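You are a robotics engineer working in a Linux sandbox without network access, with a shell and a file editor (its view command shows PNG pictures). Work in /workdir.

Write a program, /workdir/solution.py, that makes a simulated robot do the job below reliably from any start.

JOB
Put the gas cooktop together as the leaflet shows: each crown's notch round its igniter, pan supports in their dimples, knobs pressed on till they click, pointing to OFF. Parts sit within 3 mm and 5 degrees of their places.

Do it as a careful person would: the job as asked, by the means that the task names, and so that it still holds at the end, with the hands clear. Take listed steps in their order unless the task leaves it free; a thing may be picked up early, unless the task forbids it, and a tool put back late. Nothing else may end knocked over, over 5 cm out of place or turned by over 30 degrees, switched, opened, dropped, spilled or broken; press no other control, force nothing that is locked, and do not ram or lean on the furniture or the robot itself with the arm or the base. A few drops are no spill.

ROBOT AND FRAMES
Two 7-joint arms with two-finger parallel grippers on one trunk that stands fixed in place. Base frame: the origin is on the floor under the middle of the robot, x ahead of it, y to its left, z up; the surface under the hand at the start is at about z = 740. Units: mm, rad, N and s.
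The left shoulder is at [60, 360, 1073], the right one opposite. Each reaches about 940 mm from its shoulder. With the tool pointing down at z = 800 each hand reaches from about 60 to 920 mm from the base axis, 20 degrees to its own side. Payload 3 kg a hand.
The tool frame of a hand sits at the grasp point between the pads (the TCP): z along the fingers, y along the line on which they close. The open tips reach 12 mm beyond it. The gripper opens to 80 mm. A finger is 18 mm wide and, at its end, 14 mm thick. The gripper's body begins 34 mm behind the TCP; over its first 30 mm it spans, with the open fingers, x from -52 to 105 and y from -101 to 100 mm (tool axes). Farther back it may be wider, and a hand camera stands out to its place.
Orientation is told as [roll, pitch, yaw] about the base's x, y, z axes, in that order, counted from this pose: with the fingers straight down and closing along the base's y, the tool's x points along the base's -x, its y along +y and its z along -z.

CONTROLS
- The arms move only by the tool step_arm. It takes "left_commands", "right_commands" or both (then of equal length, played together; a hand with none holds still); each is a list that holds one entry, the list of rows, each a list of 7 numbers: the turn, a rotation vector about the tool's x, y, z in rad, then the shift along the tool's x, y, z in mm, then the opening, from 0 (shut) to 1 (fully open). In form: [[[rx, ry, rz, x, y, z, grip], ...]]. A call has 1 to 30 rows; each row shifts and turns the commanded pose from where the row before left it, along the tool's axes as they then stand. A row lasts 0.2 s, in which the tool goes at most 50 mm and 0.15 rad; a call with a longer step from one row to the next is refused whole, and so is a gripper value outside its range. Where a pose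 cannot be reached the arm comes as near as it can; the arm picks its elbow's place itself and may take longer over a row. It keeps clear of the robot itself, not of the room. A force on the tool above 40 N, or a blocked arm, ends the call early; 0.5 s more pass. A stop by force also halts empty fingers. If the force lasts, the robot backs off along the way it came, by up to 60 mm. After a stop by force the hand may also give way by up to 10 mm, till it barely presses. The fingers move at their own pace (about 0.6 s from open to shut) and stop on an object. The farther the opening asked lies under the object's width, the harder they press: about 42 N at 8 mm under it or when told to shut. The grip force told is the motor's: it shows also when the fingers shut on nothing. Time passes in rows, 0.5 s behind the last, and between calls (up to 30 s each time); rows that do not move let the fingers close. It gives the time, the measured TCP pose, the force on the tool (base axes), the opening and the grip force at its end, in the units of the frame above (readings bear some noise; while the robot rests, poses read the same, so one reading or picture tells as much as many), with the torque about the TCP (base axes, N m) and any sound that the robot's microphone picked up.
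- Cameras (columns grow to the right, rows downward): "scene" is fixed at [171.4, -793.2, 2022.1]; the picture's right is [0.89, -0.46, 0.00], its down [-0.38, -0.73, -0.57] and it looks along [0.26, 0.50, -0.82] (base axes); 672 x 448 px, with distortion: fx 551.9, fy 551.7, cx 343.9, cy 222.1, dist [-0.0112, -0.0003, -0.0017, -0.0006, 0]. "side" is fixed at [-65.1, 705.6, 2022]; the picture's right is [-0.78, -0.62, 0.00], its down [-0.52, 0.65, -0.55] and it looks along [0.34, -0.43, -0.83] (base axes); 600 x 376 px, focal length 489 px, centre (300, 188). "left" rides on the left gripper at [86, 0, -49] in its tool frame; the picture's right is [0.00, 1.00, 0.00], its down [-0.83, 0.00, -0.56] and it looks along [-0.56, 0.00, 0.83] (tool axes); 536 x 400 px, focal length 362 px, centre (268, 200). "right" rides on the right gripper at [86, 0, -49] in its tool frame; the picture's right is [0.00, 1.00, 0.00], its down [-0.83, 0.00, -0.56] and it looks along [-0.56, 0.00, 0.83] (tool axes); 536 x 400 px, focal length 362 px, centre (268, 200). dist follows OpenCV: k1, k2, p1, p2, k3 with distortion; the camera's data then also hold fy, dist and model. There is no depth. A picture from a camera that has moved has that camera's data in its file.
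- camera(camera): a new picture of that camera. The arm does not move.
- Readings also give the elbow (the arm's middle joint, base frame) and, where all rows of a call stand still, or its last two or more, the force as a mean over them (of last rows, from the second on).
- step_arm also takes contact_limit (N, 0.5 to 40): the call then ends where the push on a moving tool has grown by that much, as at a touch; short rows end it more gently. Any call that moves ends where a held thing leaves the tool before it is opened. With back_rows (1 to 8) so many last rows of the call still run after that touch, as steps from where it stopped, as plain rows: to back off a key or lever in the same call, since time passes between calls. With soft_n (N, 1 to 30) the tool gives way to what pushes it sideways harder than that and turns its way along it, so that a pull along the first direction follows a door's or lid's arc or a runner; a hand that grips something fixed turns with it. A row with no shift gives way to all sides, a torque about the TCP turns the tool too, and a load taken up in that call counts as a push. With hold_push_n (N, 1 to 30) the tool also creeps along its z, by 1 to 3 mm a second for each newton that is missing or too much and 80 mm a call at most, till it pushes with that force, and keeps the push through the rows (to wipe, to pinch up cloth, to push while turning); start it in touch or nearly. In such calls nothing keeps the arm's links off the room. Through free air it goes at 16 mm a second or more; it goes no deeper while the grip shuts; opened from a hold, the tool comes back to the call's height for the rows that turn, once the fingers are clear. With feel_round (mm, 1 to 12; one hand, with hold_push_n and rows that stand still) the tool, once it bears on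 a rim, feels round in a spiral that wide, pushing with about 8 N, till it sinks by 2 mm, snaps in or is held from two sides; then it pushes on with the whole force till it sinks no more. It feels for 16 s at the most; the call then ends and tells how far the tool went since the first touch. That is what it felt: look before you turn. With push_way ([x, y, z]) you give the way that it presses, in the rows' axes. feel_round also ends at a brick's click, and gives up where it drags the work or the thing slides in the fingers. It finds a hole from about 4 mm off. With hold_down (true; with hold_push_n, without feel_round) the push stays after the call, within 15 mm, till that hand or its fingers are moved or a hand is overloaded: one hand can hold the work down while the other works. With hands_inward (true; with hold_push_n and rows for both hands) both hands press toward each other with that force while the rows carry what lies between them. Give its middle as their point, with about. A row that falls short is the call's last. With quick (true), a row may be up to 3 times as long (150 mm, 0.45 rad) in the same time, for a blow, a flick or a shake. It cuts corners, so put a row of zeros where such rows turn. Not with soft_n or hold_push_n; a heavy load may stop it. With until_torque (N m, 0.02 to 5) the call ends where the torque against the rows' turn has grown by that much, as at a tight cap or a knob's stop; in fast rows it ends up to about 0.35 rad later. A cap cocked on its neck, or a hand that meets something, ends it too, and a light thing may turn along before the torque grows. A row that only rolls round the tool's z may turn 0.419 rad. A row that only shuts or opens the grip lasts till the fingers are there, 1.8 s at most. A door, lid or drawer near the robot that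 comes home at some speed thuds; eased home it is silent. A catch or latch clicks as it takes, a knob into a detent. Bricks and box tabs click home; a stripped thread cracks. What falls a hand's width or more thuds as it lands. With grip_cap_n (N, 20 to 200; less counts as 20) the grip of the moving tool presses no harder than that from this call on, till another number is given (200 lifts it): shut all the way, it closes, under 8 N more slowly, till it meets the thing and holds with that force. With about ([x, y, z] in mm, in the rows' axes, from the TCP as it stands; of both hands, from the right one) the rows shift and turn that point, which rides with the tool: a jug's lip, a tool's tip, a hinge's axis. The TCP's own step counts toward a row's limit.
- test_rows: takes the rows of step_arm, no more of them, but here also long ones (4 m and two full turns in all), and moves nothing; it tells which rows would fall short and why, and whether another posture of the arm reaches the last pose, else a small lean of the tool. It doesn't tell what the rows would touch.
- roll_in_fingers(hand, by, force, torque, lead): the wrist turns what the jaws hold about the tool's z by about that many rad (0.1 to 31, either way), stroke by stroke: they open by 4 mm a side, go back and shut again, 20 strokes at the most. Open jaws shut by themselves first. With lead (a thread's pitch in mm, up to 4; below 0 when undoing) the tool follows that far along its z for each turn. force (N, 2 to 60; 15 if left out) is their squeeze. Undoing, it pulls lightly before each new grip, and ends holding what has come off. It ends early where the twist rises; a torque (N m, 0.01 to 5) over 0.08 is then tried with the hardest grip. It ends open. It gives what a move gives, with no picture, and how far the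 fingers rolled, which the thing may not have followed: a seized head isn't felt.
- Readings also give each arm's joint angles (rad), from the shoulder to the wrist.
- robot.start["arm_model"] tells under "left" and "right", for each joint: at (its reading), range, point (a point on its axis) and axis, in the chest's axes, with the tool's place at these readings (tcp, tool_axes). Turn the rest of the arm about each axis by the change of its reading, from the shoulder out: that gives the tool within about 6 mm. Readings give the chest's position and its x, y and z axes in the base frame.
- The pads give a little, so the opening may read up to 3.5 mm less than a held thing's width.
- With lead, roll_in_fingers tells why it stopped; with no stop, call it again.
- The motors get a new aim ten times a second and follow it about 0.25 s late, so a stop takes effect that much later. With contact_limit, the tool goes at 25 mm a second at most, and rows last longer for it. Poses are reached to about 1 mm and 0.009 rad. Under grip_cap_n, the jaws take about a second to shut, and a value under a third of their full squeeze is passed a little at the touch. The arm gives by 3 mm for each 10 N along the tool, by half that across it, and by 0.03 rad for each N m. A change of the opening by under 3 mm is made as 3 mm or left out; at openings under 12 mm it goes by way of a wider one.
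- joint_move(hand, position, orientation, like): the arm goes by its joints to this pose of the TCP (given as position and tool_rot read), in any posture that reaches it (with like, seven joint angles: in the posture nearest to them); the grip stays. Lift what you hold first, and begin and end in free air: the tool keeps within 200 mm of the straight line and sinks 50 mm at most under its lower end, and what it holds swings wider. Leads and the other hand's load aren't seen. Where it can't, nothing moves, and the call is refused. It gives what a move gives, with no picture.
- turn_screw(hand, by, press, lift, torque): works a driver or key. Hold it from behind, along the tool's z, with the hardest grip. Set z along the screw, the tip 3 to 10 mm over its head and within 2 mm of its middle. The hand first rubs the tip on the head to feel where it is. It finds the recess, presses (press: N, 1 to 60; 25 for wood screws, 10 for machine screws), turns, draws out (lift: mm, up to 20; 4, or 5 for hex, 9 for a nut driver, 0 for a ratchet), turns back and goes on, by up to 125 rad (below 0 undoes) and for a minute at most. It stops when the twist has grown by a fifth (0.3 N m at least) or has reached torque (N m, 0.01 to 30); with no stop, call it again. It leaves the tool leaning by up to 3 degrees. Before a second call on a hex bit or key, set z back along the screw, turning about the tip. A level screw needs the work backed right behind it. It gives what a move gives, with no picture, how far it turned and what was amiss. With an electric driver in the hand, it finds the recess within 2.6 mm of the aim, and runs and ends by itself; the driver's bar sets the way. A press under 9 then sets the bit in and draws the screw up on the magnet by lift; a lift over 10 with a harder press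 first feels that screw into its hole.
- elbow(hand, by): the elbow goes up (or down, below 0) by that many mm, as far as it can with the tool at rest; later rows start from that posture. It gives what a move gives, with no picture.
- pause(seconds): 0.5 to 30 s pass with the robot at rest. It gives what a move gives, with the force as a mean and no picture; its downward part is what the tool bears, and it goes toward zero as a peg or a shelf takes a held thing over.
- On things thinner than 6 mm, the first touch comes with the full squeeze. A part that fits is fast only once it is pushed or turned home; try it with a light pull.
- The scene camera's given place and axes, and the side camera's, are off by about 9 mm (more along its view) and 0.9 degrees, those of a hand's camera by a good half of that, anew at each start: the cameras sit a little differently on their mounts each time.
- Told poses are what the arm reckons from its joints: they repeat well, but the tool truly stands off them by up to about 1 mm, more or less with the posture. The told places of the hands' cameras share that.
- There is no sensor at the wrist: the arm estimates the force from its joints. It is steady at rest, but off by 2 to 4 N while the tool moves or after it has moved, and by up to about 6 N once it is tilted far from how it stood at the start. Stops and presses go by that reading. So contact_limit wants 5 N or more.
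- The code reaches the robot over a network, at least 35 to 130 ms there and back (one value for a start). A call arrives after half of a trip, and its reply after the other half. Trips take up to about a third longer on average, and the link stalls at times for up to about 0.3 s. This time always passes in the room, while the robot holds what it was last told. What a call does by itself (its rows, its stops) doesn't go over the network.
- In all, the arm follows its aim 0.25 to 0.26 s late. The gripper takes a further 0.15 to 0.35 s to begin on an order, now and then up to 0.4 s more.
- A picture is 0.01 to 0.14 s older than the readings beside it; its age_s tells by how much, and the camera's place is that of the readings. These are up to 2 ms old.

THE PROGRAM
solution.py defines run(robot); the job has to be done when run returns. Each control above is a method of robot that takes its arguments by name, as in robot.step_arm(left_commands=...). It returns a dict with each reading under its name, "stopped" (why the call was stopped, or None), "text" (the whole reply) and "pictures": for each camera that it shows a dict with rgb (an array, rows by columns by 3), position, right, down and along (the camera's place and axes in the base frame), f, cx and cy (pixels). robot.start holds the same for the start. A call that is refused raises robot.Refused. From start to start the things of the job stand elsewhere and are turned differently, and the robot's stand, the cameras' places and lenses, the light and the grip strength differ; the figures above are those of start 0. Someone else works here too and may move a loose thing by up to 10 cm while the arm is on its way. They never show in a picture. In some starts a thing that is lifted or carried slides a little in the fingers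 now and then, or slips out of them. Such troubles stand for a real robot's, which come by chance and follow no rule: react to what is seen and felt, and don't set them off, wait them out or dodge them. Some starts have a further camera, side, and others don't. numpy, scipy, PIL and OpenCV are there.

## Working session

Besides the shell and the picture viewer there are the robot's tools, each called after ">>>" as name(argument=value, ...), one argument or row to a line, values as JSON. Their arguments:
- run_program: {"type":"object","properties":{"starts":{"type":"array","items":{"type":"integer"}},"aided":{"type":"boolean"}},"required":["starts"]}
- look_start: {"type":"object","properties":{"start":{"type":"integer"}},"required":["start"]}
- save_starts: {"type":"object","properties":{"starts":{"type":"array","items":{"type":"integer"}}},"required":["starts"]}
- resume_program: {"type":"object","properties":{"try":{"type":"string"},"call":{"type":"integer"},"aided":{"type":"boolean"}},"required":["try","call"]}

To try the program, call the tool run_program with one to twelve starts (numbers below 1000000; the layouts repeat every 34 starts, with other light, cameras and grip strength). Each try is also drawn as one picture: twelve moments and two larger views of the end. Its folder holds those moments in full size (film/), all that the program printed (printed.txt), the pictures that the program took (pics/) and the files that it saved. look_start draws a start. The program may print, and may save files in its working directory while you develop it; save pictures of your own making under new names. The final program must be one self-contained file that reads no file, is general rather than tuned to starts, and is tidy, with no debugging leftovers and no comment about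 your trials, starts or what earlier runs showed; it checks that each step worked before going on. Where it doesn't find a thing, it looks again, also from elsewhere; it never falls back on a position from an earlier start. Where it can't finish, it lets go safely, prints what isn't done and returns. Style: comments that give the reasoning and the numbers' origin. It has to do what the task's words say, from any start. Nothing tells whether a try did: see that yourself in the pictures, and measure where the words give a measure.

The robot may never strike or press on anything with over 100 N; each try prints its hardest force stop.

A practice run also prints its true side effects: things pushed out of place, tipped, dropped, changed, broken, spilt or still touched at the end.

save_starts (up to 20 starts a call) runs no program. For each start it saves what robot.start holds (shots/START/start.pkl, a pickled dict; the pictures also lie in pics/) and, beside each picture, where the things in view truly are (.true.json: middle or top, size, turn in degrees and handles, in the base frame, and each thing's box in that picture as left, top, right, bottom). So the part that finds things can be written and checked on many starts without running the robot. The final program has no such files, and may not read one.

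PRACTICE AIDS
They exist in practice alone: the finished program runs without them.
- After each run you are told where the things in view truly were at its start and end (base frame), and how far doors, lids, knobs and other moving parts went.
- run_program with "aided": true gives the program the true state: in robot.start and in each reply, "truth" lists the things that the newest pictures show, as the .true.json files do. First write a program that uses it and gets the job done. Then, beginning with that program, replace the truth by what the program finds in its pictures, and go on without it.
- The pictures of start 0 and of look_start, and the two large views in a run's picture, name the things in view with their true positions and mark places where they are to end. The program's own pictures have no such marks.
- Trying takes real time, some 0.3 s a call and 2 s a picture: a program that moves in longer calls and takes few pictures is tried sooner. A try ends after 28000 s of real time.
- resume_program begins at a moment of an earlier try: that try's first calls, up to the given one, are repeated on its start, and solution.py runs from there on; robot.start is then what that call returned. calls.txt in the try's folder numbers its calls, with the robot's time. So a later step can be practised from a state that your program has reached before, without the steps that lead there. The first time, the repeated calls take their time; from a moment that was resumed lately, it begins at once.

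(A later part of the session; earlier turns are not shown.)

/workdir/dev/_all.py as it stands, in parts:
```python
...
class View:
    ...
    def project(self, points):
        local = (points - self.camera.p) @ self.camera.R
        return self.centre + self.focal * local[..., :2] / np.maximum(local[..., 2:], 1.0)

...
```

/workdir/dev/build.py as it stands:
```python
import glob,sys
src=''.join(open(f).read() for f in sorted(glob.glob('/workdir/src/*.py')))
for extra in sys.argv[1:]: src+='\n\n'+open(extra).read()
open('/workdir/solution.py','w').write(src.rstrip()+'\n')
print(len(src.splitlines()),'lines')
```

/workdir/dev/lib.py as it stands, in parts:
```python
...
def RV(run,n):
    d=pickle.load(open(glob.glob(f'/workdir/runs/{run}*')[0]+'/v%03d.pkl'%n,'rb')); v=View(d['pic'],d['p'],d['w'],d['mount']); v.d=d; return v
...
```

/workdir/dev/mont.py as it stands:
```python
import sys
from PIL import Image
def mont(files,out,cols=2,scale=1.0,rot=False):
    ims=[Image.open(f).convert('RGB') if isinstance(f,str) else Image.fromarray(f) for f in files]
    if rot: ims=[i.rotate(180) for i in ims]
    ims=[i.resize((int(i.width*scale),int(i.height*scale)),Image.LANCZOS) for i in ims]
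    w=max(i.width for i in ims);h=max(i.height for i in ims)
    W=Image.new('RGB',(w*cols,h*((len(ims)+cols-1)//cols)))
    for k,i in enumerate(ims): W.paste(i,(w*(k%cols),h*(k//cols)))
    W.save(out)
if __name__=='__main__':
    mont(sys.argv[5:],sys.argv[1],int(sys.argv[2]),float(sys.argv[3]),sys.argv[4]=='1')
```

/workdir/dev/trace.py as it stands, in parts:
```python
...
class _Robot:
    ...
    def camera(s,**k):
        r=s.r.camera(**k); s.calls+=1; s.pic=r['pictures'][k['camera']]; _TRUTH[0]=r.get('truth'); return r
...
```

```bash
cd /workdir && n=$(grep -n "SEATED" runs/050_start337/trace.txt | head -1 | cut -d: -f1); head -$n runs/050_start337/trace.txt | cut -c1-210 | sed -E 's/ f \[[^]]*\] w [0-9.]+//'
```

```text
  311  #1 run r 3  [365.7, -311.7, 1059.9] [0.0, 26.2, -0.5] e [-0.0, -306.0, 1389.0] q [-0.3, -0.5, 0.4, 2.5]  
  313  #2 run l 3  [340.6, 574.8, 1060.1] [0.2, 0.2, 0.0] e [-3.0, 262.0, 1378.0] q [-0.9, -0.6, 0.2, 2.7]  
  315  #4 look_from r 10  [610.7, -99.1, 1201.2] [0.2, 14.5, 0.2] e [249.0, -322.0, 1337.0] q [-0.1, 0.4, 0.6, 1.2]  
  315  LOOK v001 look_from
  319  #7 look_from r 16  [340.1, -601.3, 1060.3] [-0.2, -0.1, 0.2] e [-19.0, -308.0, 1386.0] q [-0.6, -0.5, -0.1, 2.6]  
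  322  #9 look_from l 12  [611.6, 254.5, 1202.1] [-0.2, 14.0, -0.1] e [203.0, 377.0, 1366.0] q [-0.6, 0.2, 0.9, 1.5]  
  322  LOOK v002 look_from
  327  #12 views_round l 12  [338.5, 574.5, 1060.4] [0.1, 0.2, 0.2] e [-1.0, 257.0, 1377.0] q [-0.9, -0.6, 0.2, 2.7]  
  329  #14 views_round r 7  [302.9, -410.6, 1031.0] [0.1, 14.6, -0.3] e [-89.0, -267.0, 1349.0] q [-0.4, -0.8, 0.3, 2.8]  
  330  #15 views_round r 2  [303.0, -410.6, 1031.0] [0.2, 14.5, -0.3] e [-89.0, -268.0, 1349.0] q [-0.4, -0.8, 0.3, 2.8]  
  330  LOOK v003 views_round
  332  #18 views_round r 5  [366.6, -310.1, 1018.6] [-0.1, 26.4, -0.1] e [16.0, -303.0, 1392.0] q [-0.4, -0.4, 0.5, 2.6]  
  333  #19 views_round r 2  [366.4, -310.3, 1018.5] [0.0, 26.4, -0.1] e [16.0, -303.0, 1392.0] q [-0.4, -0.4, 0.5, 2.6]  
  333  LOOK v004 views_round
  333 ROUND pan support [361.0, -361.0, 779.0] [([323.6, -410.4, 779.0], 0.0, 0.92)] []
  336  #22 take r 9  [339.0, -601.0, 1060.1] [-0.2, -0.2, -0.3] e [-17.0, -305.0, 1385.0] q [-0.7, -0.6, -0.0, 2.6]  
  343  #24 take l 26  [329.5, -372.4, 856.9] [-0.1, 0.1, -101.6] e [219.0, 85.0, 1149.0] q [0.9, 1.1, 0.6, 1.0]  
  344  #25 take l 2  [329.5, -372.4, 856.8] [-0.1, 0.1, -101.5] e [219.0, 85.0, 1148.0] q [0.9, 1.1, 0.6, 1.0]  
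  344  LOOK v005 watch
  344     fit refit m0.95 n974 d [-1.5, 0.3, -2.6] rpy[0.0, -0.0, -0.1] -> [322.2, -410.1, 737.4] 78.7
  346  #27 close_on l 3  [329.8, -371.9, 856.6] [0.1, -0.1, -101.2] e [220.0, 86.0, 1151.0] q [0.9, 1.1, 0.6, 1.0]  
  349  #28 close_on l 13 {'contact_limit': 8} [329.5, -372.1, 806.2] [0.1, -0.1, -101.2] e [220.0, 80.0, 1123.0] q [0.9, 1.2, 0.6, 1.0]  
  349  LOOK v006 close_on
  349     fit refit m0.84 n681 d [-0.4, -0.0, 0.3] rpy[0.0, -0.0, -0.0] -> [321.8, -410.1, 737.7] 78.7
  351  #30 close_on l 7 {'contact_limit': 8} [329.8, -371.7, 783.3] [0.2, -0.1, -101.2] e [219.0, 77.0, 1109.0] q [0.9, 1.2, 0.5, 1.0]  
  351  LOOK v007 close_on
  351     fit refit m0.69 n434 d [-0.0, -0.1, -0.5] rpy[-0.0, -0.0, 0.0] -> [321.8, -410.2, 737.3] 78.7
  352  #32 clasp l 2  [329.7, -371.7, 783.5] [-0.2, 0.2, -101.3] e [218.0, 76.0, 1107.0] q [0.9, 1.2, 0.5, 0.9]  
  352 TOOK pan support over the small burner left c7.5 [329.8, -371.9, 783.9] [-101.3, 0.0, 0.0] direct
  358  #34 line_up l 22  [416.1, 14.1, 856.5] [-0.2, 0.1, -0.3] e [192.0, 277.0, 1360.0] q [0.4, 0.3, 0.4, 2.4]  
  358  LOOK v008 line_up
  358     fit check_hold m0.65 n344 d [-0.0, 0.2, -0.1] rpy[0.0, 0.0, 0.3] -> [455.5, 13.9, 810.2] 179.9
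  358     hold [-39.4, 0.2, 46.2] part [455.5, 13.9, 810.2] rpy[0.1, 0.2, 179.9] []
  358     fit plate_in m1.00 n117 d [0.1, 1.0, -0.6] rpy[0.0, 0.0, 0.0] -> [454.6, 15.5, 789.4] -0.0
  359  #36 line_up l 3  [414.8, 15.5, 851.4] [-0.2, 0.1, -0.3] e [194.0, 276.0, 1359.0] q [0.4, 0.3, 0.4, 2.4]  
  359  LOOK v009 line_up
  359     fit check_hold m0.68 n347 d [0.4, -0.1, -0.0] rpy[-0.0, -0.3, -0.0] -> [454.6, 15.2, 805.1] 179.9
  359     hold [-39.8, 0.0, 46.3] part [454.6, 15.2, 805.1] rpy[0.1, 0.5, 179.9] []
  359     fit plate_in m1.00 n117 d [0.2, 0.9, -0.6] rpy[0.0, 0.0, 0.0] -> [454.7, 15.4, 789.4] -0.0
  360  #38 line_up l 3  [416.2, 15.5, 850.3] [0.2, 0.7, -0.3] e [196.0, 275.0, 1357.0] q [0.4, 0.3, 0.4, 2.4]  
  362  #39 put_home l 7 {'contact_limit': 6} [414.5, 15.6, 838.8] [-0.1, 0.7, -0.3] e [203.0, 272.0, 1353.0] q [0.4, 0.3, 0.4, 2.4]  
  365  #40 put_home l 8 {'contact_limit': 6} [415.0, 15.5, 834.4] [0.0, 0.0, -0.3] e [206.0, 270.0, 1351.0] q [0.4, 0.3, 0.4, 2.4]  
  366  #41 let_go l 2  [415.2, 15.2, 833.1] [0.3, 0.3, -0.3] e [207.0, 269.0, 1350.0] q [0.4, 0.3, 0.4, 2.4]  
  368  #42 let_go l 6  [415.2, 15.5, 887.8] [0.3, 0.3, -0.3] e [169.0, 285.0, 1372.0] q [0.3, 0.2, 0.4, 2.4]  
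  368  LOOK v010 inspect
  368     fit plate_in m0.98 n184 d [0.4, 0.8, -0.7] rpy[0.0, 0.0, -0.1] -> [454.9, 15.3, 789.3] -0.1
  368     fit seen_home m0.88 n945 d [-0.5, -0.1, -0.6] rpy[0.2, -0.1, 0.0] -> [454.4, 15.1, 788.7] 179.9
  368 SEATED pan support over the small burner []
```

```bash
cd /workdir && python dev/build.py dev/trace.py && rm -rf /tmp/src_051 && cp -r src /tmp/src_051
```

```text
2118 lines
```

>>> run_program(
  starts=[384,385,386,387,388,389,390,391,392,393,394,395],
)

```text
start 384: the program ran to its end; ended at 475 s after 323 calls; force stops 0; side effects: none; picture: runs/051_start384/film.png
truly, at the start (base frame, mm): large burner crown middle [662.0, 314.0, 751.0], turned 174.0 degrees; large burner cap middle [680.0, 493.0, 746.0], turned 66.0 degrees; pan support middle [421.0, 536.0, 762.0], turned 169.0 degrees; spindle seal middle [651.0, -27.0, 744.0], turned -108.0 degrees; small burner crown middle [540.0, -265.0, 751.0], turned 108.0 degrees; small burner cap middle [666.0, -244.0, 746.0], turned 45.0 degrees; pan support middle [377.0, -392.0, 762.0], turned 96.0 degrees; spindle seal middle [547.0, -333.0, 744.0], turned 176.0 degrees; cooktop knob middle [516.0, -493.0, 753.0], turned 20.0 degrees; cooktop knob middle [762.0, -268.0, 753.0], turned 28.0 degrees; leaflet middle [801.0, 33.0, 873.0], turned -96.0 degrees
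truly, at the end (base frame, mm): large burner crown middle [455.0, 210.0, 804.0], turned -89.0 degrees; large burner cap middle [455.0, 210.0, 816.0], turned 26.0 degrees; pan support middle [455.0, 210.0, 812.0], turned 180.0 degrees; small burner crown middle [456.0, 15.0, 804.0], turned -89.0 degrees; small burner cap middle [456.0, 15.0, 816.0], turned 5.0 degrees; pan support middle [455.0, 15.0, 812.0], turned 90.0 degrees; spindle seal middle [510.0, -128.0, 794.0], turned -104.0 degrees; cooktop knob middle [510.0, -128.0, 805.0], turned -89.0 degrees; cooktop knob middle [400.0, -128.0, 805.0], turned -91.0 degrees
The cooktop is put together.
time 475 real 413 cpu 36 calls 323 pics 78

start 385: the program ran to its end; ended at 466 s after 311 calls; force stops 0; side effects: none; picture: runs/051_start385/film.png
truly, at the start (base frame, mm): large burner crown middle [821.0, 325.0, 751.0], turned -160.0 degrees; large burner cap middle [661.0, 498.0, 746.0], turned 173.0 degrees; pan support middle [443.0, 468.0, 762.0], turned 88.0 degrees; spindle seal middle [688.0, -475.0, 744.0], turned 9.0 degrees; small burner crown middle [466.0, -270.0, 751.0], turned 26.0 degrees; small burner cap middle [808.0, -247.0, 746.0], turned -92.0 degrees; pan support middle [419.0, -429.0, 762.0], turned -100.0 degrees; spindle seal middle [612.0, -333.0, 744.0], turned -102.0 degrees; cooktop knob middle [605.0, -479.0, 753.0], turned 97.0 degrees; cooktop knob middle [903.0, -290.0, 753.0], turned 144.0 degrees; leaflet middle [784.0, 39.0, 873.0], turned -93.0 degrees
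truly, at the end (base frame, mm): large burner crown middle [506.0, 161.0, 804.0], turned -90.0 degrees; large burner cap middle [505.0, 161.0, 816.0], turned 133.0 degrees; pan support middle [505.0, 160.0, 812.0], turned 90.0 degrees; spindle seal middle [560.0, -178.0, 794.0], turned 109.0 degrees; small burner crown middle [506.0, -35.0, 804.0], turned -90.0 degrees; small burner cap middle [505.0, -35.0, 816.0], turned -132.0 degrees; pan support middle [506.0, -35.0, 812.0], turned 180.0 degrees; spindle seal middle [450.0, -178.0, 794.0], turned -102.0 degrees; cooktop knob middle [560.0, -178.0, 805.0], turned -91.0 degrees; cooktop knob middle [450.0, -178.0, 805.0], turned -90.0 degrees
The cooktop is put together.
time 466 real 407 cpu 32 calls 311 pics 78

start 386: the program ran to its end; ended at 473 s after 318 calls; force stops 0; side effects: none; picture: runs/051_start386/film.png
truly, at the start (base frame, mm): large burner crown middle [759.0, 323.0, 751.0], turned 1.0 degrees; large burner cap middle [637.0, 377.0, 746.0], turned -31.0 degrees; pan support middle [467.0, 337.0, 762.0], turned -98.0 degrees; spindle seal middle [900.0, -362.0, 744.0], turned -110.0 degrees; small burner crown middle [684.0, -342.0, 751.0], turned -131.0 degrees; small burner cap middle [564.0, -579.0, 746.0], turned -162.0 degrees; pan support middle [488.0, -433.0, 762.0], turned 176.0 degrees; spindle seal middle [787.0, -482.0, 744.0], turned 103.0 degrees; cooktop knob middle [668.0, -542.0, 753.0], turned 38.0 degrees; cooktop knob middle [775.0, -418.0, 753.0], turned -15.0 degrees; leaflet middle [917.0, -71.0, 873.0], turned -81.0 degrees
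truly, at the end (base frame, mm): large burner crown middle [555.0, 110.0, 804.0], turned -90.0 degrees; large burner cap middle [555.0, 110.0, 816.0], turned -50.0 degrees; pan support middle [555.0, 110.0, 812.0], turned 0.0 degrees; spindle seal middle [500.0, -228.0, 794.0], turned -79.0 degrees; small burner crown middle [556.0, -85.0, 804.0], turned -91.0 degrees; small burner cap middle [555.0, -85.0, 816.0], turned -81.0 degrees; pan support middle [555.0, -85.0, 812.0], turned -180.0 degrees; spindle seal middle [610.0, -228.0, 794.0], turned -137.0 degrees; cooktop knob middle [500.0, -228.0, 805.0], turned -90.0 degrees; cooktop knob middle [610.0, -228.0, 805.0], turned -90.0 degrees
The cooktop is put together.
time 473 real 389 cpu 30 calls 318 pics 78

start 387: the program ran to its end; ended at 469 s after 312 calls; force stops 0; side effects: none; picture: runs/051_start387/film.png
truly, at the start (base frame, mm): large burner crown middle [368.0, 451.0, 751.0], turned 44.0 degrees; large burner cap middle [586.0, 582.0, 746.0], turned -13.0 degrees; pan support middle [428.0, 616.0, 762.0], turned -89.0 degrees; spindle seal middle [715.0, -259.0, 744.0], turned 16.0 degrees; small burner crown middle [685.0, -417.0, 751.0], turned -126.0 degrees; small burner cap middle [546.0, -361.0, 746.0], turned 14.0 degrees; pan support middle [301.0, -273.0, 762.0], turned -113.0 degrees; spindle seal middle [531.0, -250.0, 744.0], turned 64.0 degrees; cooktop knob middle [596.0, -142.0, 753.0], turned 164.0 degrees; cooktop knob middle [496.0, -193.0, 753.0], turned -72.0 degrees; leaflet middle [721.0, 141.0, 873.0], turned -97.0 degrees
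truly, at the end (base frame, mm): large burner crown middle [405.0, 260.0, 804.0], turned -90.0 degrees; large burner cap middle [405.0, 260.0, 816.0], turned -52.0 degrees; pan support middle [405.0, 260.0, 812.0], turned -90.0 degrees; small burner crown middle [405.0, 65.0, 804.0], turned -90.0 degrees; small burner cap middle [405.0, 65.0, 816.0], turned 74.0 degrees; pan support middle [405.0, 65.0, 812.0], turned -90.0 degrees; cooktop knob middle [350.0, -78.0, 805.0], turned -89.0 degrees; cooktop knob middle [460.0, -78.0, 805.0], turned -93.0 degrees
pan support over the small burner SLIP
The cooktop is put together.
time 469 real 419 cpu 42 calls 312 pics 80

start 388: the program ran to its end; ended at 931 s after 609 calls; force stops 0; side effects: none; picture: runs/051_start388/film.png
truly, at the start (base frame, mm): large burner crown middle [732.0, 377.0, 751.0], turned 48.0 degrees; large burner cap middle [732.0, 622.0, 746.0], turned -176.0 degrees; pan support middle [525.0, 443.0, 762.0], turned -81.0 degrees; spindle seal middle [768.0, -368.0, 744.0], turned -44.0 degrees; small burner crown middle [659.0, -232.0, 751.0], turned -172.0 degrees; small burner cap middle [749.0, -437.0, 746.0], turned -10.0 degrees; pan support middle [467.0, -326.0, 762.0], turned -90.0 degrees; spindle seal middle [723.0, -280.0, 744.0], turned 169.0 degrees; cooktop knob middle [884.0, -235.0, 753.0], turned 162.0 degrees; cooktop knob middle [648.0, -382.0, 753.0], turned -161.0 degrees; leaflet middle [860.0, 25.0, 873.0], turned -92.0 degrees
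truly, at the end (base frame, mm): large burner crown middle [555.0, 210.0, 804.0], turned -90.0 degrees; large burner cap middle [554.0, 210.0, 816.0], turned 142.0 degrees; pan support middle [555.0, 210.0, 812.0], turned -90.0 degrees; spindle seal middle [610.0, -128.0, 794.0], turned 36.0 degrees; small burner crown middle [555.0, 15.0, 804.0], turned -88.0 degrees; small burner cap middle [554.0, 15.0, 816.0], turned 9.0 degrees; pan support middle [555.0, 15.0, 812.0], turned 0.0 degrees; spindle seal middle [500.0, -128.0, 794.0], turned 168.0 degrees; cooktop knob middle [500.0, -128.0, 805.0], turned -90.0 degrees; cooktop knob middle [610.0, -128.0, 805.0], turned -93.0 degrees
small crown: the small crown doesn't sit right
large cap: the large cap doesn't show where it was
large cap SLIP
small cap: the small cap doesn't go in
small cap SLIP
small cap: no small cap was found
The cooktop is put together.
time 931 real 860 cpu 233 calls 609 pics 156

start 389: the program ran to its end; ended at 405 s after 291 calls; force stops 0; side effects: none; picture: runs/051_start389/film.png
truly, at the start (base frame, mm): large burner crown middle [647.0, 507.0, 751.0], turned 85.0 degrees; large burner cap middle [498.0, 568.0, 746.0], turned -113.0 degrees; pan support middle [312.0, 560.0, 762.0], turned -174.0 degrees; spindle seal middle [780.0, -120.0, 744.0], turned 35.0 degrees; small burner crown middle [602.0, -456.0, 751.0], turned -159.0 degrees; small burner cap middle [464.0, -406.0, 746.0], turned 93.0 degrees; pan support middle [311.0, -259.0, 762.0], turned -102.0 degrees; spindle seal middle [550.0, -224.0, 744.0], turned 121.0 degrees; cooktop knob middle [524.0, -319.0, 753.0], turned 120.0 degrees; cooktop knob middle [640.0, -113.0,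 753.0], turned 7.0 degrees; leaflet middle [768.0, 176.0, 873.0], turned -77.0 degrees
truly, at the end (base frame, mm): large burner crown middle [405.0, 260.0, 804.0], turned -91.0 degrees; large burner cap middle [405.0, 260.0, 816.0], turned -157.0 degrees; pan support middle [405.0, 260.0, 812.0], turned 90.0 degrees; spindle seal middle [350.0, -78.0, 794.0], turned 35.0 degrees; small burner crown middle [406.0, 64.0, 804.0], turned -90.0 degrees; small burner cap middle [405.0, 65.0, 816.0], turned 153.0 degrees; pan support middle [405.0, 65.0, 812.0], turned 0.0 degrees; spindle seal middle [460.0, -78.0, 794.0], turned 142.0 degrees; cooktop knob middle [460.0, -78.0, 805.0], turned -89.0 degrees; cooktop knob middle [350.0, -78.0, 805.0], turned -90.0 degrees
The cooktop is put together.
time 405 real 384 cpu 27 calls 291 pics 75

start 390: the program ran to its end; ended at 520 s after 348 calls; force stops 0; side effects: none; picture: runs/051_start390/film.png
truly, at the start (base frame, mm): large burner crown middle [636.0, 282.0, 751.0], turned 25.0 degrees; large burner cap middle [743.0, 237.0, 746.0], turned -98.0 degrees; pan support middle [423.0, 279.0, 762.0], turned 180.0 degrees; spindle seal middle [856.0, -476.0, 744.0], turned -158.0 degrees; small burner crown middle [645.0, -396.0, 751.0], turned -34.0 degrees; small burner cap middle [624.0, -521.0, 746.0], turned 123.0 degrees; pan support middle [445.0, -536.0, 762.0], turned 106.0 degrees; spindle seal middle [721.0, -598.0, 744.0], turned 20.0 degrees; cooktop knob middle [845.0, -561.0, 753.0], turned -54.0 degrees; cooktop knob middle [359.0, -378.0, 753.0], turned -130.0 degrees
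truly, at the end (base frame, mm): large burner crown middle [505.0, 60.0, 804.0], turned -89.0 degrees; large burner cap middle [505.0, 60.0, 816.0], turned -38.0 degrees; pan support middle [505.0, 59.0, 812.0], turned -180.0 degrees; spindle seal middle [450.0, -278.0, 794.0], turned -78.0 degrees; small burner crown middle [505.0, -135.0, 804.0], turned -90.0 degrees; small burner cap middle [505.0, -135.0, 816.0], turned 163.0 degrees; pan support middle [505.0, -135.0, 812.0], turned -180.0 degrees; spindle seal middle [560.0, -278.0, 794.0], turned -20.0 degrees; cooktop knob middle [450.0, -278.0, 805.0], turned -91.0 degrees; cooktop knob middle [560.0, -278.0, 805.0], turned -89.0 degrees
The cooktop is put together.
time 520 real 451 cpu 43 calls 348 pics 84

start 391: the program ran to its end; ended at 514 s after 335 calls; force stops 0; side effects: none; picture: runs/051_start391/film.png
truly, at the start (base frame, mm): large burner crown middle [595.0, 483.0, 751.0], turned 88.0 degrees; large burner cap middle [484.0, 503.0, 746.0], turned -145.0 degrees; pan support middle [311.0, 516.0, 762.0], turned -98.0 degrees; spindle seal middle [525.0, -257.0, 744.0], turned -139.0 degrees; small burner crown middle [336.0, -174.0, 751.0], turned 89.0 degrees; small burner cap middle [615.0, -421.0, 746.0], turned -48.0 degrees; pan support middle [337.0, -359.0, 762.0], turned 37.0 degrees; spindle seal middle [631.0, -266.0, 744.0], turned 17.0 degrees; cooktop knob middle [882.0, -225.0, 753.0], turned 9.0 degrees; cooktop knob middle [647.0, -345.0, 753.0], turned 90.0 degrees; leaflet middle [769.0, 133.0, 873.0], turned -108.0 degrees
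truly, at the end (base frame, mm): large burner crown middle [405.0, 260.0, 804.0], turned -90.0 degrees; large burner cap middle [405.0, 260.0, 816.0], turned 175.0 degrees; pan support middle [405.0, 260.0, 812.0], turned 180.0 degrees; spindle seal middle [460.0, -78.0, 794.0], turned -99.0 degrees; small burner crown middle [406.0, 65.0, 804.0], turned -90.0 degrees; small burner cap middle [406.0, 65.0, 816.0], turned -8.0 degrees; pan support middle [405.0, 65.0, 812.0], turned 90.0 degrees; spindle seal middle [350.0, -78.0, 794.0], turned 118.0 degrees; cooktop knob middle [350.0, -78.0, 805.0], turned -89.0 degrees; cooktop knob middle [460.0, -78.0, 805.0], turned -90.0 degrees
The cooktop is put together.
time 514 real 454 cpu 37 calls 335 pics 83

start 392: the program ran to its end; ended at 442 s after 305 calls; force stops 0; side effects: none; picture: runs/051_start392/film.png
truly, at the start (base frame, mm): large burner crown middle [750.0, 282.0, 751.0], turned -47.0 degrees; large burner cap middle [634.0, 427.0, 746.0], turned 103.0 degrees; pan support middle [409.0, 409.0, 762.0], turned -166.0 degrees; spindle seal middle [613.0, -353.0, 744.0], turned 79.0 degrees; small burner crown middle [614.0, -474.0, 751.0], turned -45.0 degrees; small burner cap middle [797.0, -331.0, 746.0], turned 160.0 degrees; pan support middle [406.0, -476.0, 762.0], turned 177.0 degrees; spindle seal middle [579.0, -552.0, 744.0], turned 165.0 degrees; cooktop knob middle [756.0, -432.0, 753.0], turned 162.0 degrees; cooktop knob middle [877.0, -422.0, 753.0], turned -170.0 degrees
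truly, at the end (base frame, mm): large burner crown middle [505.0, 110.0, 804.0], turned -90.0 degrees; large burner cap middle [505.0, 110.0, 816.0], turned 67.0 degrees; pan support middle [505.0, 110.0, 812.0], turned -90.0 degrees; small burner crown middle [505.0, -85.0, 804.0], turned -91.0 degrees; small burner cap middle [505.0, -85.0, 816.0], turned 140.0 degrees; pan support middle [505.0, -85.0, 812.0], turned -180.0 degrees; cooktop knob middle [560.0, -228.0, 805.0], turned -93.0 degrees; cooktop knob middle [450.0, -228.0, 805.0], turned -90.0 degrees
The cooktop is put together.
time 442 real 396 cpu 30 calls 305 pics 76

start 393: the program ran to its end; ended at 448 s after 323 calls; force stops 0; side effects: none; picture: runs/051_start393/film.png
truly, at the start (base frame, mm): large burner crown middle [569.0, 240.0, 751.0], turned 117.0 degrees; large burner cap middle [755.0, 304.0, 746.0], turned -100.0 degrees; pan support middle [470.0, 425.0, 762.0], turned 178.0 degrees; spindle seal middle [767.0, -297.0, 744.0], turned -25.0 degrees; small burner crown middle [822.0, -546.0, 751.0], turned -123.0 degrees; small burner cap middle [704.0, -470.0, 746.0], turned -110.0 degrees; pan support middle [399.0, -457.0, 762.0], turned 90.0 degrees; spindle seal middle [610.0, -637.0, 744.0], turned -56.0 degrees; cooktop knob middle [570.0, -505.0, 753.0], turned -150.0 degrees; cooktop knob middle [861.0, -325.0, 753.0], turned 145.0 degrees; leaflet middle [856.0, -1.0, 873.0], turned -96.0 degrees
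truly, at the end (base frame, mm): large burner crown middle [506.0, 61.0, 804.0], turned -90.0 degrees; large burner cap middle [505.0, 61.0, 816.0], turned -140.0 degrees; pan support middle [505.0, 59.0, 812.0], turned -180.0 degrees; small burner crown middle [505.0, -135.0, 804.0], turned -91.0 degrees; small burner cap middle [504.0, -135.0, 816.0], turned -70.0 degrees; pan support middle [505.0, -134.0, 812.0], turned 90.0 degrees; cooktop knob middle [560.0, -278.0, 805.0], turned -90.0 degrees; cooktop knob middle [450.0, -278.0, 805.0], turned -90.0 degrees
near knob: the knob doesn't show where it was
The cooktop is put together.
time 448 real 401 cpu 32 calls 323 pics 82

start 394: the program ran to its end; ended at 426 s after 291 calls; force stops 0; side effects: none; picture: runs/051_start394/film.png
truly, at the start (base frame, mm): large burner crown middle [513.0, 654.0, 751.0], turned 13.0 degrees; large burner cap middle [652.0, 642.0, 746.0], turned -169.0 degrees; pan support middle [321.0, 740.0, 762.0], turned 33.0 degrees; spindle seal middle [586.0, -73.0, 744.0], turned 179.0 degrees; small burner crown middle [768.0, 27.0, 751.0], turned 41.0 degrees; small burner cap middle [662.0, 26.0, 746.0], turned -117.0 degrees; pan support middle [362.0, -103.0, 762.0], turned 164.0 degrees; spindle seal middle [748.0, -79.0, 744.0], turned 111.0 degrees; cooktop knob middle [546.0, -256.0, 753.0], turned 98.0 degrees; cooktop knob middle [687.0, -81.0, 753.0], turned -80.0 degrees; leaflet middle [773.0, 309.0, 873.0], turned -87.0 degrees
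truly, at the end (base frame, mm): large burner crown middle [405.0, 460.0, 804.0], turned -90.0 degrees; large burner cap middle [404.0, 460.0, 816.0], turned -169.0 degrees; pan support middle [405.0, 460.0, 812.0], turned 0.0 degrees; spindle seal middle [459.0, 122.0, 794.0], turned 159.0 degrees; small burner crown middle [405.0, 265.0, 804.0], turned -90.0 degrees; small burner cap middle [405.0, 265.0, 816.0], turned -137.0 degrees; pan support middle [406.0, 266.0, 812.0], turned -180.0 degrees; spindle seal middle [350.0, 122.0, 794.0], turned 151.0 degrees; cooktop knob middle [350.0, 122.0, 805.0], turned -90.0 degrees; cooktop knob middle [460.0, 122.0, 805.0], turned -89.0 degrees; bearing ring middle [580.0, -635.0, 744.0], turned -90.0 degrees; bearing ring middle [560.0, -725.0, 744.0], turned -90.0 degrees; chrome base ring middle [550.0, -815.0, 745.0], turned -90.0 degrees
The cooktop is put together.
time 426 real 398 cpu 27 calls 291 pics 78

start 395: the program ran to its end; ended at 578 s after 388 calls; force stops 0; side effects: none; picture: runs/051_start395/film.png
truly, at the start (base frame, mm): large burner crown middle [588.0, 450.0, 751.0], turned -77.0 degrees; large burner cap middle [722.0, 496.0, 746.0], turned -108.0 degrees; pan support middle [379.0, 485.0, 762.0], turned -13.0 degrees; spindle seal middle [886.0, -200.0, 744.0], turned -47.0 degrees; small burner crown middle [597.0, -397.0, 751.0], turned 91.0 degrees; small burner cap middle [648.0, -311.0, 746.0], turned -133.0 degrees; pan support middle [416.0, -355.0, 762.0], turned 94.0 degrees; spindle seal middle [736.0, -368.0, 744.0], turned -9.0 degrees; cooktop knob middle [649.0, -135.0, 753.0], turned -51.0 degrees; cooktop knob middle [810.0, -247.0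, 753.0], turned 145.0 degrees; leaflet middle [824.0, 99.0, 873.0], turned -92.0 degrees
truly, at the end (base frame, mm): large burner crown middle [455.0, 210.0, 804.0], turned -90.0 degrees; large burner cap middle [454.0, 211.0, 816.0], turned -149.0 degrees; pan support middle [455.0, 210.0, 812.0], turned -90.0 degrees; small burner crown middle [455.0, 15.0, 804.0], turned -90.0 degrees; small burner cap middle [455.0, 15.0, 816.0], turned -73.0 degrees; pan support middle [455.0, 15.0, 812.0], turned 90.0 degrees; cooktop knob middle [400.0, -128.0, 805.0], turned -89.0 degrees; cooktop knob middle [510.0, -128.0, 805.0], turned -90.0 degrees
near seal: the spindle seal doesn't show where it was
The cooktop is put together.
time 578 real 491 cpu 53 calls 388 pics 92
```

```bash
cd /workdir; grep -E "PRINT|ROUND|TOOK|SEATED|hold |held thing|seen_home" runs/051_start388/trace.txt | sed -E "s/ e \[[^]]*\] q \[[^]]*\]//" | cut -c1-170 | sed -n '5,62p'
```

```text
   94     hold [-0.3, 0.7, 24.3] part [555.8, 210.0, 813.0] rpy[-0.2, -0.0, 175.7] []
   95     fit check_hold m0.72 n252 d [-0.0, 0.0, 0.0] rpy[0.0, 0.0, -0.1] -> [554.4, 209.9, 812.6] 179.8
   95     hold [-0.3, 0.7, 24.3] part [554.4, 209.9, 812.6] rpy[0.0, 0.3, 179.8] []
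  104     fit seen_home m0.75 n376 d [-0.3, -0.2, -0.4] rpy[-0.5, 0.2, 0.2] -> [555.0, 209.8, 792.7] -179.8
  104 SEATED large crown []
  123 TOOK small crown right c5.6 [658.7, -231.6, 760.5] [89.2, 0.0, 0.0] direct
  128     fit check_hold m0.93 n196 d [-0.9, -0.1, -0.4] rpy[0.0, 0.1, -0.1] -> [553.6, 14.5, 818.5] -179.8
  128     hold [-1.2, 0.2, 20.8] part [553.6, 14.5, 818.5] rpy[0.0, 0.0, -179.8] []
  129     fit check_hold m0.94 n196 d [0.1, -0.0, 0.0] rpy[-0.0, -0.0, -0.0] -> [555.2, 15.2, 813.7] -179.9
  129     hold [-1.1, 0.3, 20.7] part [555.2, 15.2, 813.7] rpy[0.1, 0.1, -179.9] []
  138     fit seen_home m0.80 n347 d [0.5, -0.1, 0.0] rpy[-0.1, 0.3, -4.8] -> [555.5, 14.6, 792.9] 175.2
  139     fit seen_home m0.83 n276 d [0.7, -0.2, 0.0] rpy[-0.2, 0.2, -4.6] -> [555.2, 14.8, 793.0] 175.4
  149 ROUND small crown [555.0, 15.0, 808.0] [([555.6, 15.1, 807.9], 1.0, 0.78)] []
  149 PRINT small crown: the small crown doesn't sit right
  165 TOOK small crown right c2.6 [555.4, 14.8, 813.4] [45.1, 0.0, 0.0] direct
  167     fit check_hold m0.68 n238 d [0.4, 0.1, -0.1] rpy[0.3, -0.2, -0.3] -> [556.3, 14.6, 819.1] 180.0
  167     hold [-0.5, -0.3, 20.7] part [556.3, 14.6, 819.1] rpy[-0.3, -0.2, 180.0] []
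  168     fit check_hold m0.72 n238 d [0.0, 0.0, -0.0] rpy[0.0, -0.0, 0.0] -> [554.1, 14.6, 813.2] 180.0
  168     hold [-0.5, -0.3, 20.7] part [554.1, 14.6, 813.2] rpy[0.0, 0.2, 180.0] []
  178     fit seen_home m0.76 n359 d [0.0, -0.7, 0.2] rpy[-0.2, -0.1, -0.1] -> [554.7, 14.4, 793.2] 179.8
  178 SEATED small crown []
  194 ROUND large cap [733.0, 621.0, 748.0] [([650.2, 566.8, 747.5], 0.0, 1.0)] []
  194 PRINT large cap: the large cap doesn't show where it was
  207 TOOK large cap left c2.3 [650.2, 566.9, 755.5] [20.0, 0.0, 0.0] direct
  210  #164 line_up l 19  [650.2, 566.6, 842.4] [-0.3, 0.3, 19.6] f [0.1, 1.3, -0.5] w 21.3  stopped in row 4 (left hand): the held thing left the tool; the commanded pos
  210 PRINT large cap: the left arm was stopped: stopped in row 4 (left hand): the held thing left the tool; the commanded pose is now the measured one
  218 ROUND large cap [650.0, 567.0, 842.0] [([651.2, 563.5, 747.5], 0.0, 0.99)] []
  234 TOOK large cap left c2.3 [651.2, 563.6, 755.5] [20.0, 0.0, 0.0] direct
  239     fit check_hold m0.53 n72 d [0.4, -0.2, -0.6] rpy[-0.1, -0.3, -0.0] -> [555.4, 209.2, 828.6] -40.1
  239     fit check_hold m0.54 n75 d [1.5, -0.8, 1.5] rpy[0.2, 0.5, 0.0] -> [556.5, 208.6, 826.7] -40.1
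  239     fit check_hold m0.11 n77 d [1.4, -1.9, -0.5] rpy[-0.1, -0.2, -0.0] -> [552.7, 208.8, 828.8] -40.1
  239     fit check_hold m0.54 n64 d [-1.5, 0.9, 1.3] rpy[0.4, 1.0, 0.0] -> [557.3, 208.9, 830.5] -40.1
  239     fit check_hold m0.14 n111 d [1.3, -0.7, -0.5] rpy[-0.1, -0.2, -0.0] -> [556.3, 208.7, 820.7] -40.1
  239     hold [-0.4, -0.0, 16.0] part [555.4, 209.2, 828.6] rpy[0.1, -0.1, -40.1] []
  248     fit seen_home m0.70 n199 d [-0.4, -0.2, 0.2] rpy[-0.0, 0.0, -0.0] -> [554.6, 209.7, 810.3] -40.0
  248 SEATED large cap []
  266 TOOK small cap right c2.4 [748.7, -436.8, 755.5] [20.0, 0.0, 0.0] direct
  272     fit check_hold m0.61 n66 d [0.5, 0.4, 0.5] rpy[-0.1, 0.2, -0.0] -> [555.9, 15.2, 829.6] 20.0
  272     hold [-0.2, -0.0, 15.1] part [555.9, 15.2, 829.6] rpy[-0.1, 0.4, 20.0] []
  277 PRINT small cap: the small cap doesn't go in
  306 TOOK small cap right c2.4 [710.1, -429.9, 755.5] [-10.0, 0.0, 0.0] direct
  312  #231 line_up r 22  [554.9, 14.7, 844.7] [-0.2, 0.0, 39.9] f [-1.4, -1.0, 0.9] w 42.4  stopped in row 22 (right hand): the held thing left the tool; the commanded p
  312 PRINT small cap: the right arm was stopped: stopped in row 22 (right hand): the held thing left the tool; the commanded pose is now the measured one
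  320 ROUND small cap [555.0, 15.0, 845.0] [] []
  355 ROUND small cap [571.0, 25.0, 817.0] [] []
  395 ROUND small cap [607.0, 459.0, 765.0] [] []
  420 ROUND small cap [551.0, 44.0, 803.0] [] []
  438 ROUND small cap [562.0, 247.0, 803.0] [([558.2, 10.1, 810.6], 178.0, 0.81)] []
  464 ROUND small cap [558.0, 10.0, 811.0] [] []
  464 PRINT small cap: the small cap doesn't show where it was
  512 ROUND small cap [575.0, 532.0, 766.0] [] []
  528 ROUND small cap [955.0, 510.0, 754.0] [] []
  544 ROUND small cap [550.0, 44.0, 803.0] [] []
  544 PRINT small cap: no small cap was found
  574 ROUND small cap [550.0, 256.0, 804.0] [([559.1, 9.0, 809.6], 178.0, 0.77)] []
  598 ROUND small cap [559.0, 9.0, 810.0] [] []
  598 PRINT small cap: the small cap doesn't show where it was
  631 ROUND small cap [538.0, -406.0, 754.0] [] []
```

```bash
cd /workdir && grep -E "PRINT|ROUND|TOOK|SEATED|hold \[|held thing" runs/051_start388/trace.txt | cut -c1-150 | awk '$1>=631 && $1<800'; sed -n '/^  266 TOOK/,/^  277 PRINT/p' runs/051_start388/trace.txt | sed -E "s/ e \[[^]]*\] q \[[^]]*\]//" | cut -c1-190; awk '$1>=270 && $1<=720' runs/051_start388/trace.txt | grep -E "LOOK" | awk '{printf "%s:%s:%s ",$1,$3,substr($4,1,5)}'
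```

```text
  631 ROUND small cap [538.0, -406.0, 754.0] [] []
  653 ROUND small cap [532.0, 176.0, 804.0] [([554.9, 15.0, 817.0], 1.0, 0.74)] []
  675 TOOK small cap left c2.9 [555.1, 15.0, 825.0] [-30.1, 0.0, 0.0] direct
  677     hold [0.7, 0.3, 15.8] part [555.2, 15.0, 830.3] rpy[0.2, 0.8, 0.0] []
  686 SEATED small cap []
  703 TOOK pan support over the large burner left c5.2 [563.8, 448.4, 786.3] [8.6, 0.0, 0.0] direct
  707     hold [39.5, 0.2, 46.0] part [555.1, 209.8, 811.1] rpy[-0.2, 0.3, -0.1] []
  715 SEATED pan support over the large burner []
  733 TOOK pan support over the small burner right c5.3 [427.8, -325.5, 786.5] [-0.1, 0.0, 0.0] direct
  738     hold [-37.1, -0.1, 50.7] part [555.7, 13.2, 808.4] rpy[-0.1, 3.0, 89.8] []
  740     hold [-36.8, -0.0, 50.7] part [554.3, 15.3, 804.4] rpy[0.0, 0.3, 90.2] []
  749 SEATED pan support over the small burner []
  763 TOOK far seal right c2.4 [768.2, -367.9, 754.2] [-0.0, 0.0, 0.0] direct
  767     hold [-0.4, 0.1, 13.2] part [609.7, -127.7, 827.6] rpy[0.0, -0.3, 80.5] []
  779 SEATED far seal []
  791 TOOK near seal right c2.5 [722.8, -280.0, 754.2] [70.0, 0.0, 0.0] direct
  795     hold [-0.1, 0.2, 14.4] part [500.5, -127.2, 826.9] rpy[0.2, -0.0, 0.0] []
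  266 TOOK small cap right c2.4 [748.7, -436.8, 755.5] [20.0, 0.0, 0.0] direct
  272  #208 line_up r 23  [555.6, 15.0, 844.7] [0.0, -0.4, 39.9] f [-0.9, 0.0, 0.1] w 52.1  
  272  LOOK v056 line_up
  272     fit check_hold m0.61 n66 d [0.5, 0.4, 0.5] rpy[-0.1, 0.2, -0.0] -> [555.9, 15.2, 829.6] 20.0
  272     hold [-0.2, -0.0, 15.1] part [555.9, 15.2, 829.6] rpy[-0.1, 0.4, 20.0] []
  272     fit plate_in m1.00 n154 d [-0.7, 0.3, 0.1] rpy[0.0, 0.0, -0.0] -> [554.6, 15.0, 790.1] -0.1
  274  #210 line_up r 3  [554.4, 14.7, 839.9] [0.0, -0.4, 39.9] f [-0.4, 0.0, 1.2] w 52.1  
  276  #211 put_home r 7 {'contact_limit': 6} [554.8, 14.9, 829.6] [0.0, -0.8, 39.9] f [0.2, 0.3, 5.0] w 52.1  
  277  #212 put_home r 10 {'contact_limit': 6} [554.8, 14.8, 829.6] [0.0, -0.9, 39.8] f [-0.1, -0.3, 3.2] w 52.1  stopped in row 4 (right hand): the force on the tool changed by as much as w
  277 PRINT small cap: the small cap doesn't go in
272:v056:line_ 298:v057:watch 302:v058:close 304:v059:close 317:v060:views 320:v061:views 338:v062:look_ 342:v063:look_ 345:v064:look_ 348:v065:look_ 352:v066:views 355:v067:views 376:v068:look_ 381:v069:look_ 383:v070:look_ 387:v071:look_ 392:v072:views 395:v073:views 417:v074:views 420:v075:views 435:v076:views 438:v077:views 458:v078:watch 462:v079:views 464:v080:views 477:v081:look_ 481:v082:look_ 484:v083:look_ 487:v084:look_ 494:v085:look_ 498:v086:look_ 501:v087:look_ 504:v088:look_ 509:v089:views 512:v090:views 525:v091:views 528:v092:views 541:v093:views 544:v094:views 556:v095:look_ 560:v096:look_ 563:v097:look_ 567:v098:look_ 572:v099:views 574:v100:views 592:v101:watch 595:v102:views 598:v103:views 613:v104:look_ 617:v105:look_ 620:v106:look_ 623:v107:look_ 628:v108:views 631:v109:views 650:v110:views 653:v111:views 667:v112:watch 671:v113:close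 673:v114:close 677:v115:line_ 686:v116:inspe 691:v117:watch 695:v118:watch 699:v119:close 701:v120:close 707:v121:line_ 715:v122:inspe 
```

```bash
cd /workdir && python - <<'E'
import sys; sys.path.insert(0,'dev')
from lib import *
ims=[]
for n in (32,56,60,61,77,78,111,112):
    v=RV('051_start388',n); z=3 if v.camera.p[2]>1000 else 1
    px=v.project(np.array([555.,15,815])); im=(255*(v.rgb/255)**.6).astype(np.uint8)
    im=cv2.warpAffine(im,np.array([[-z*1.3,0,150+z*1.3*px[0]],[0,-z*1.3,150+z*1.3*px[1]]]),(300,300),flags=cv2.INTER_CUBIC); cv2.putText(im,'v%d %s'%(n,v.d['who']),(3,295),0,.5,(255,255,0),1); ims.append(im)
cv2.imwrite('v/m.png',np.vstack([np.hstack(ims[:4]),np.hstack(ims[4:])])[...,::-1])
E
```

```text
(no output)
```

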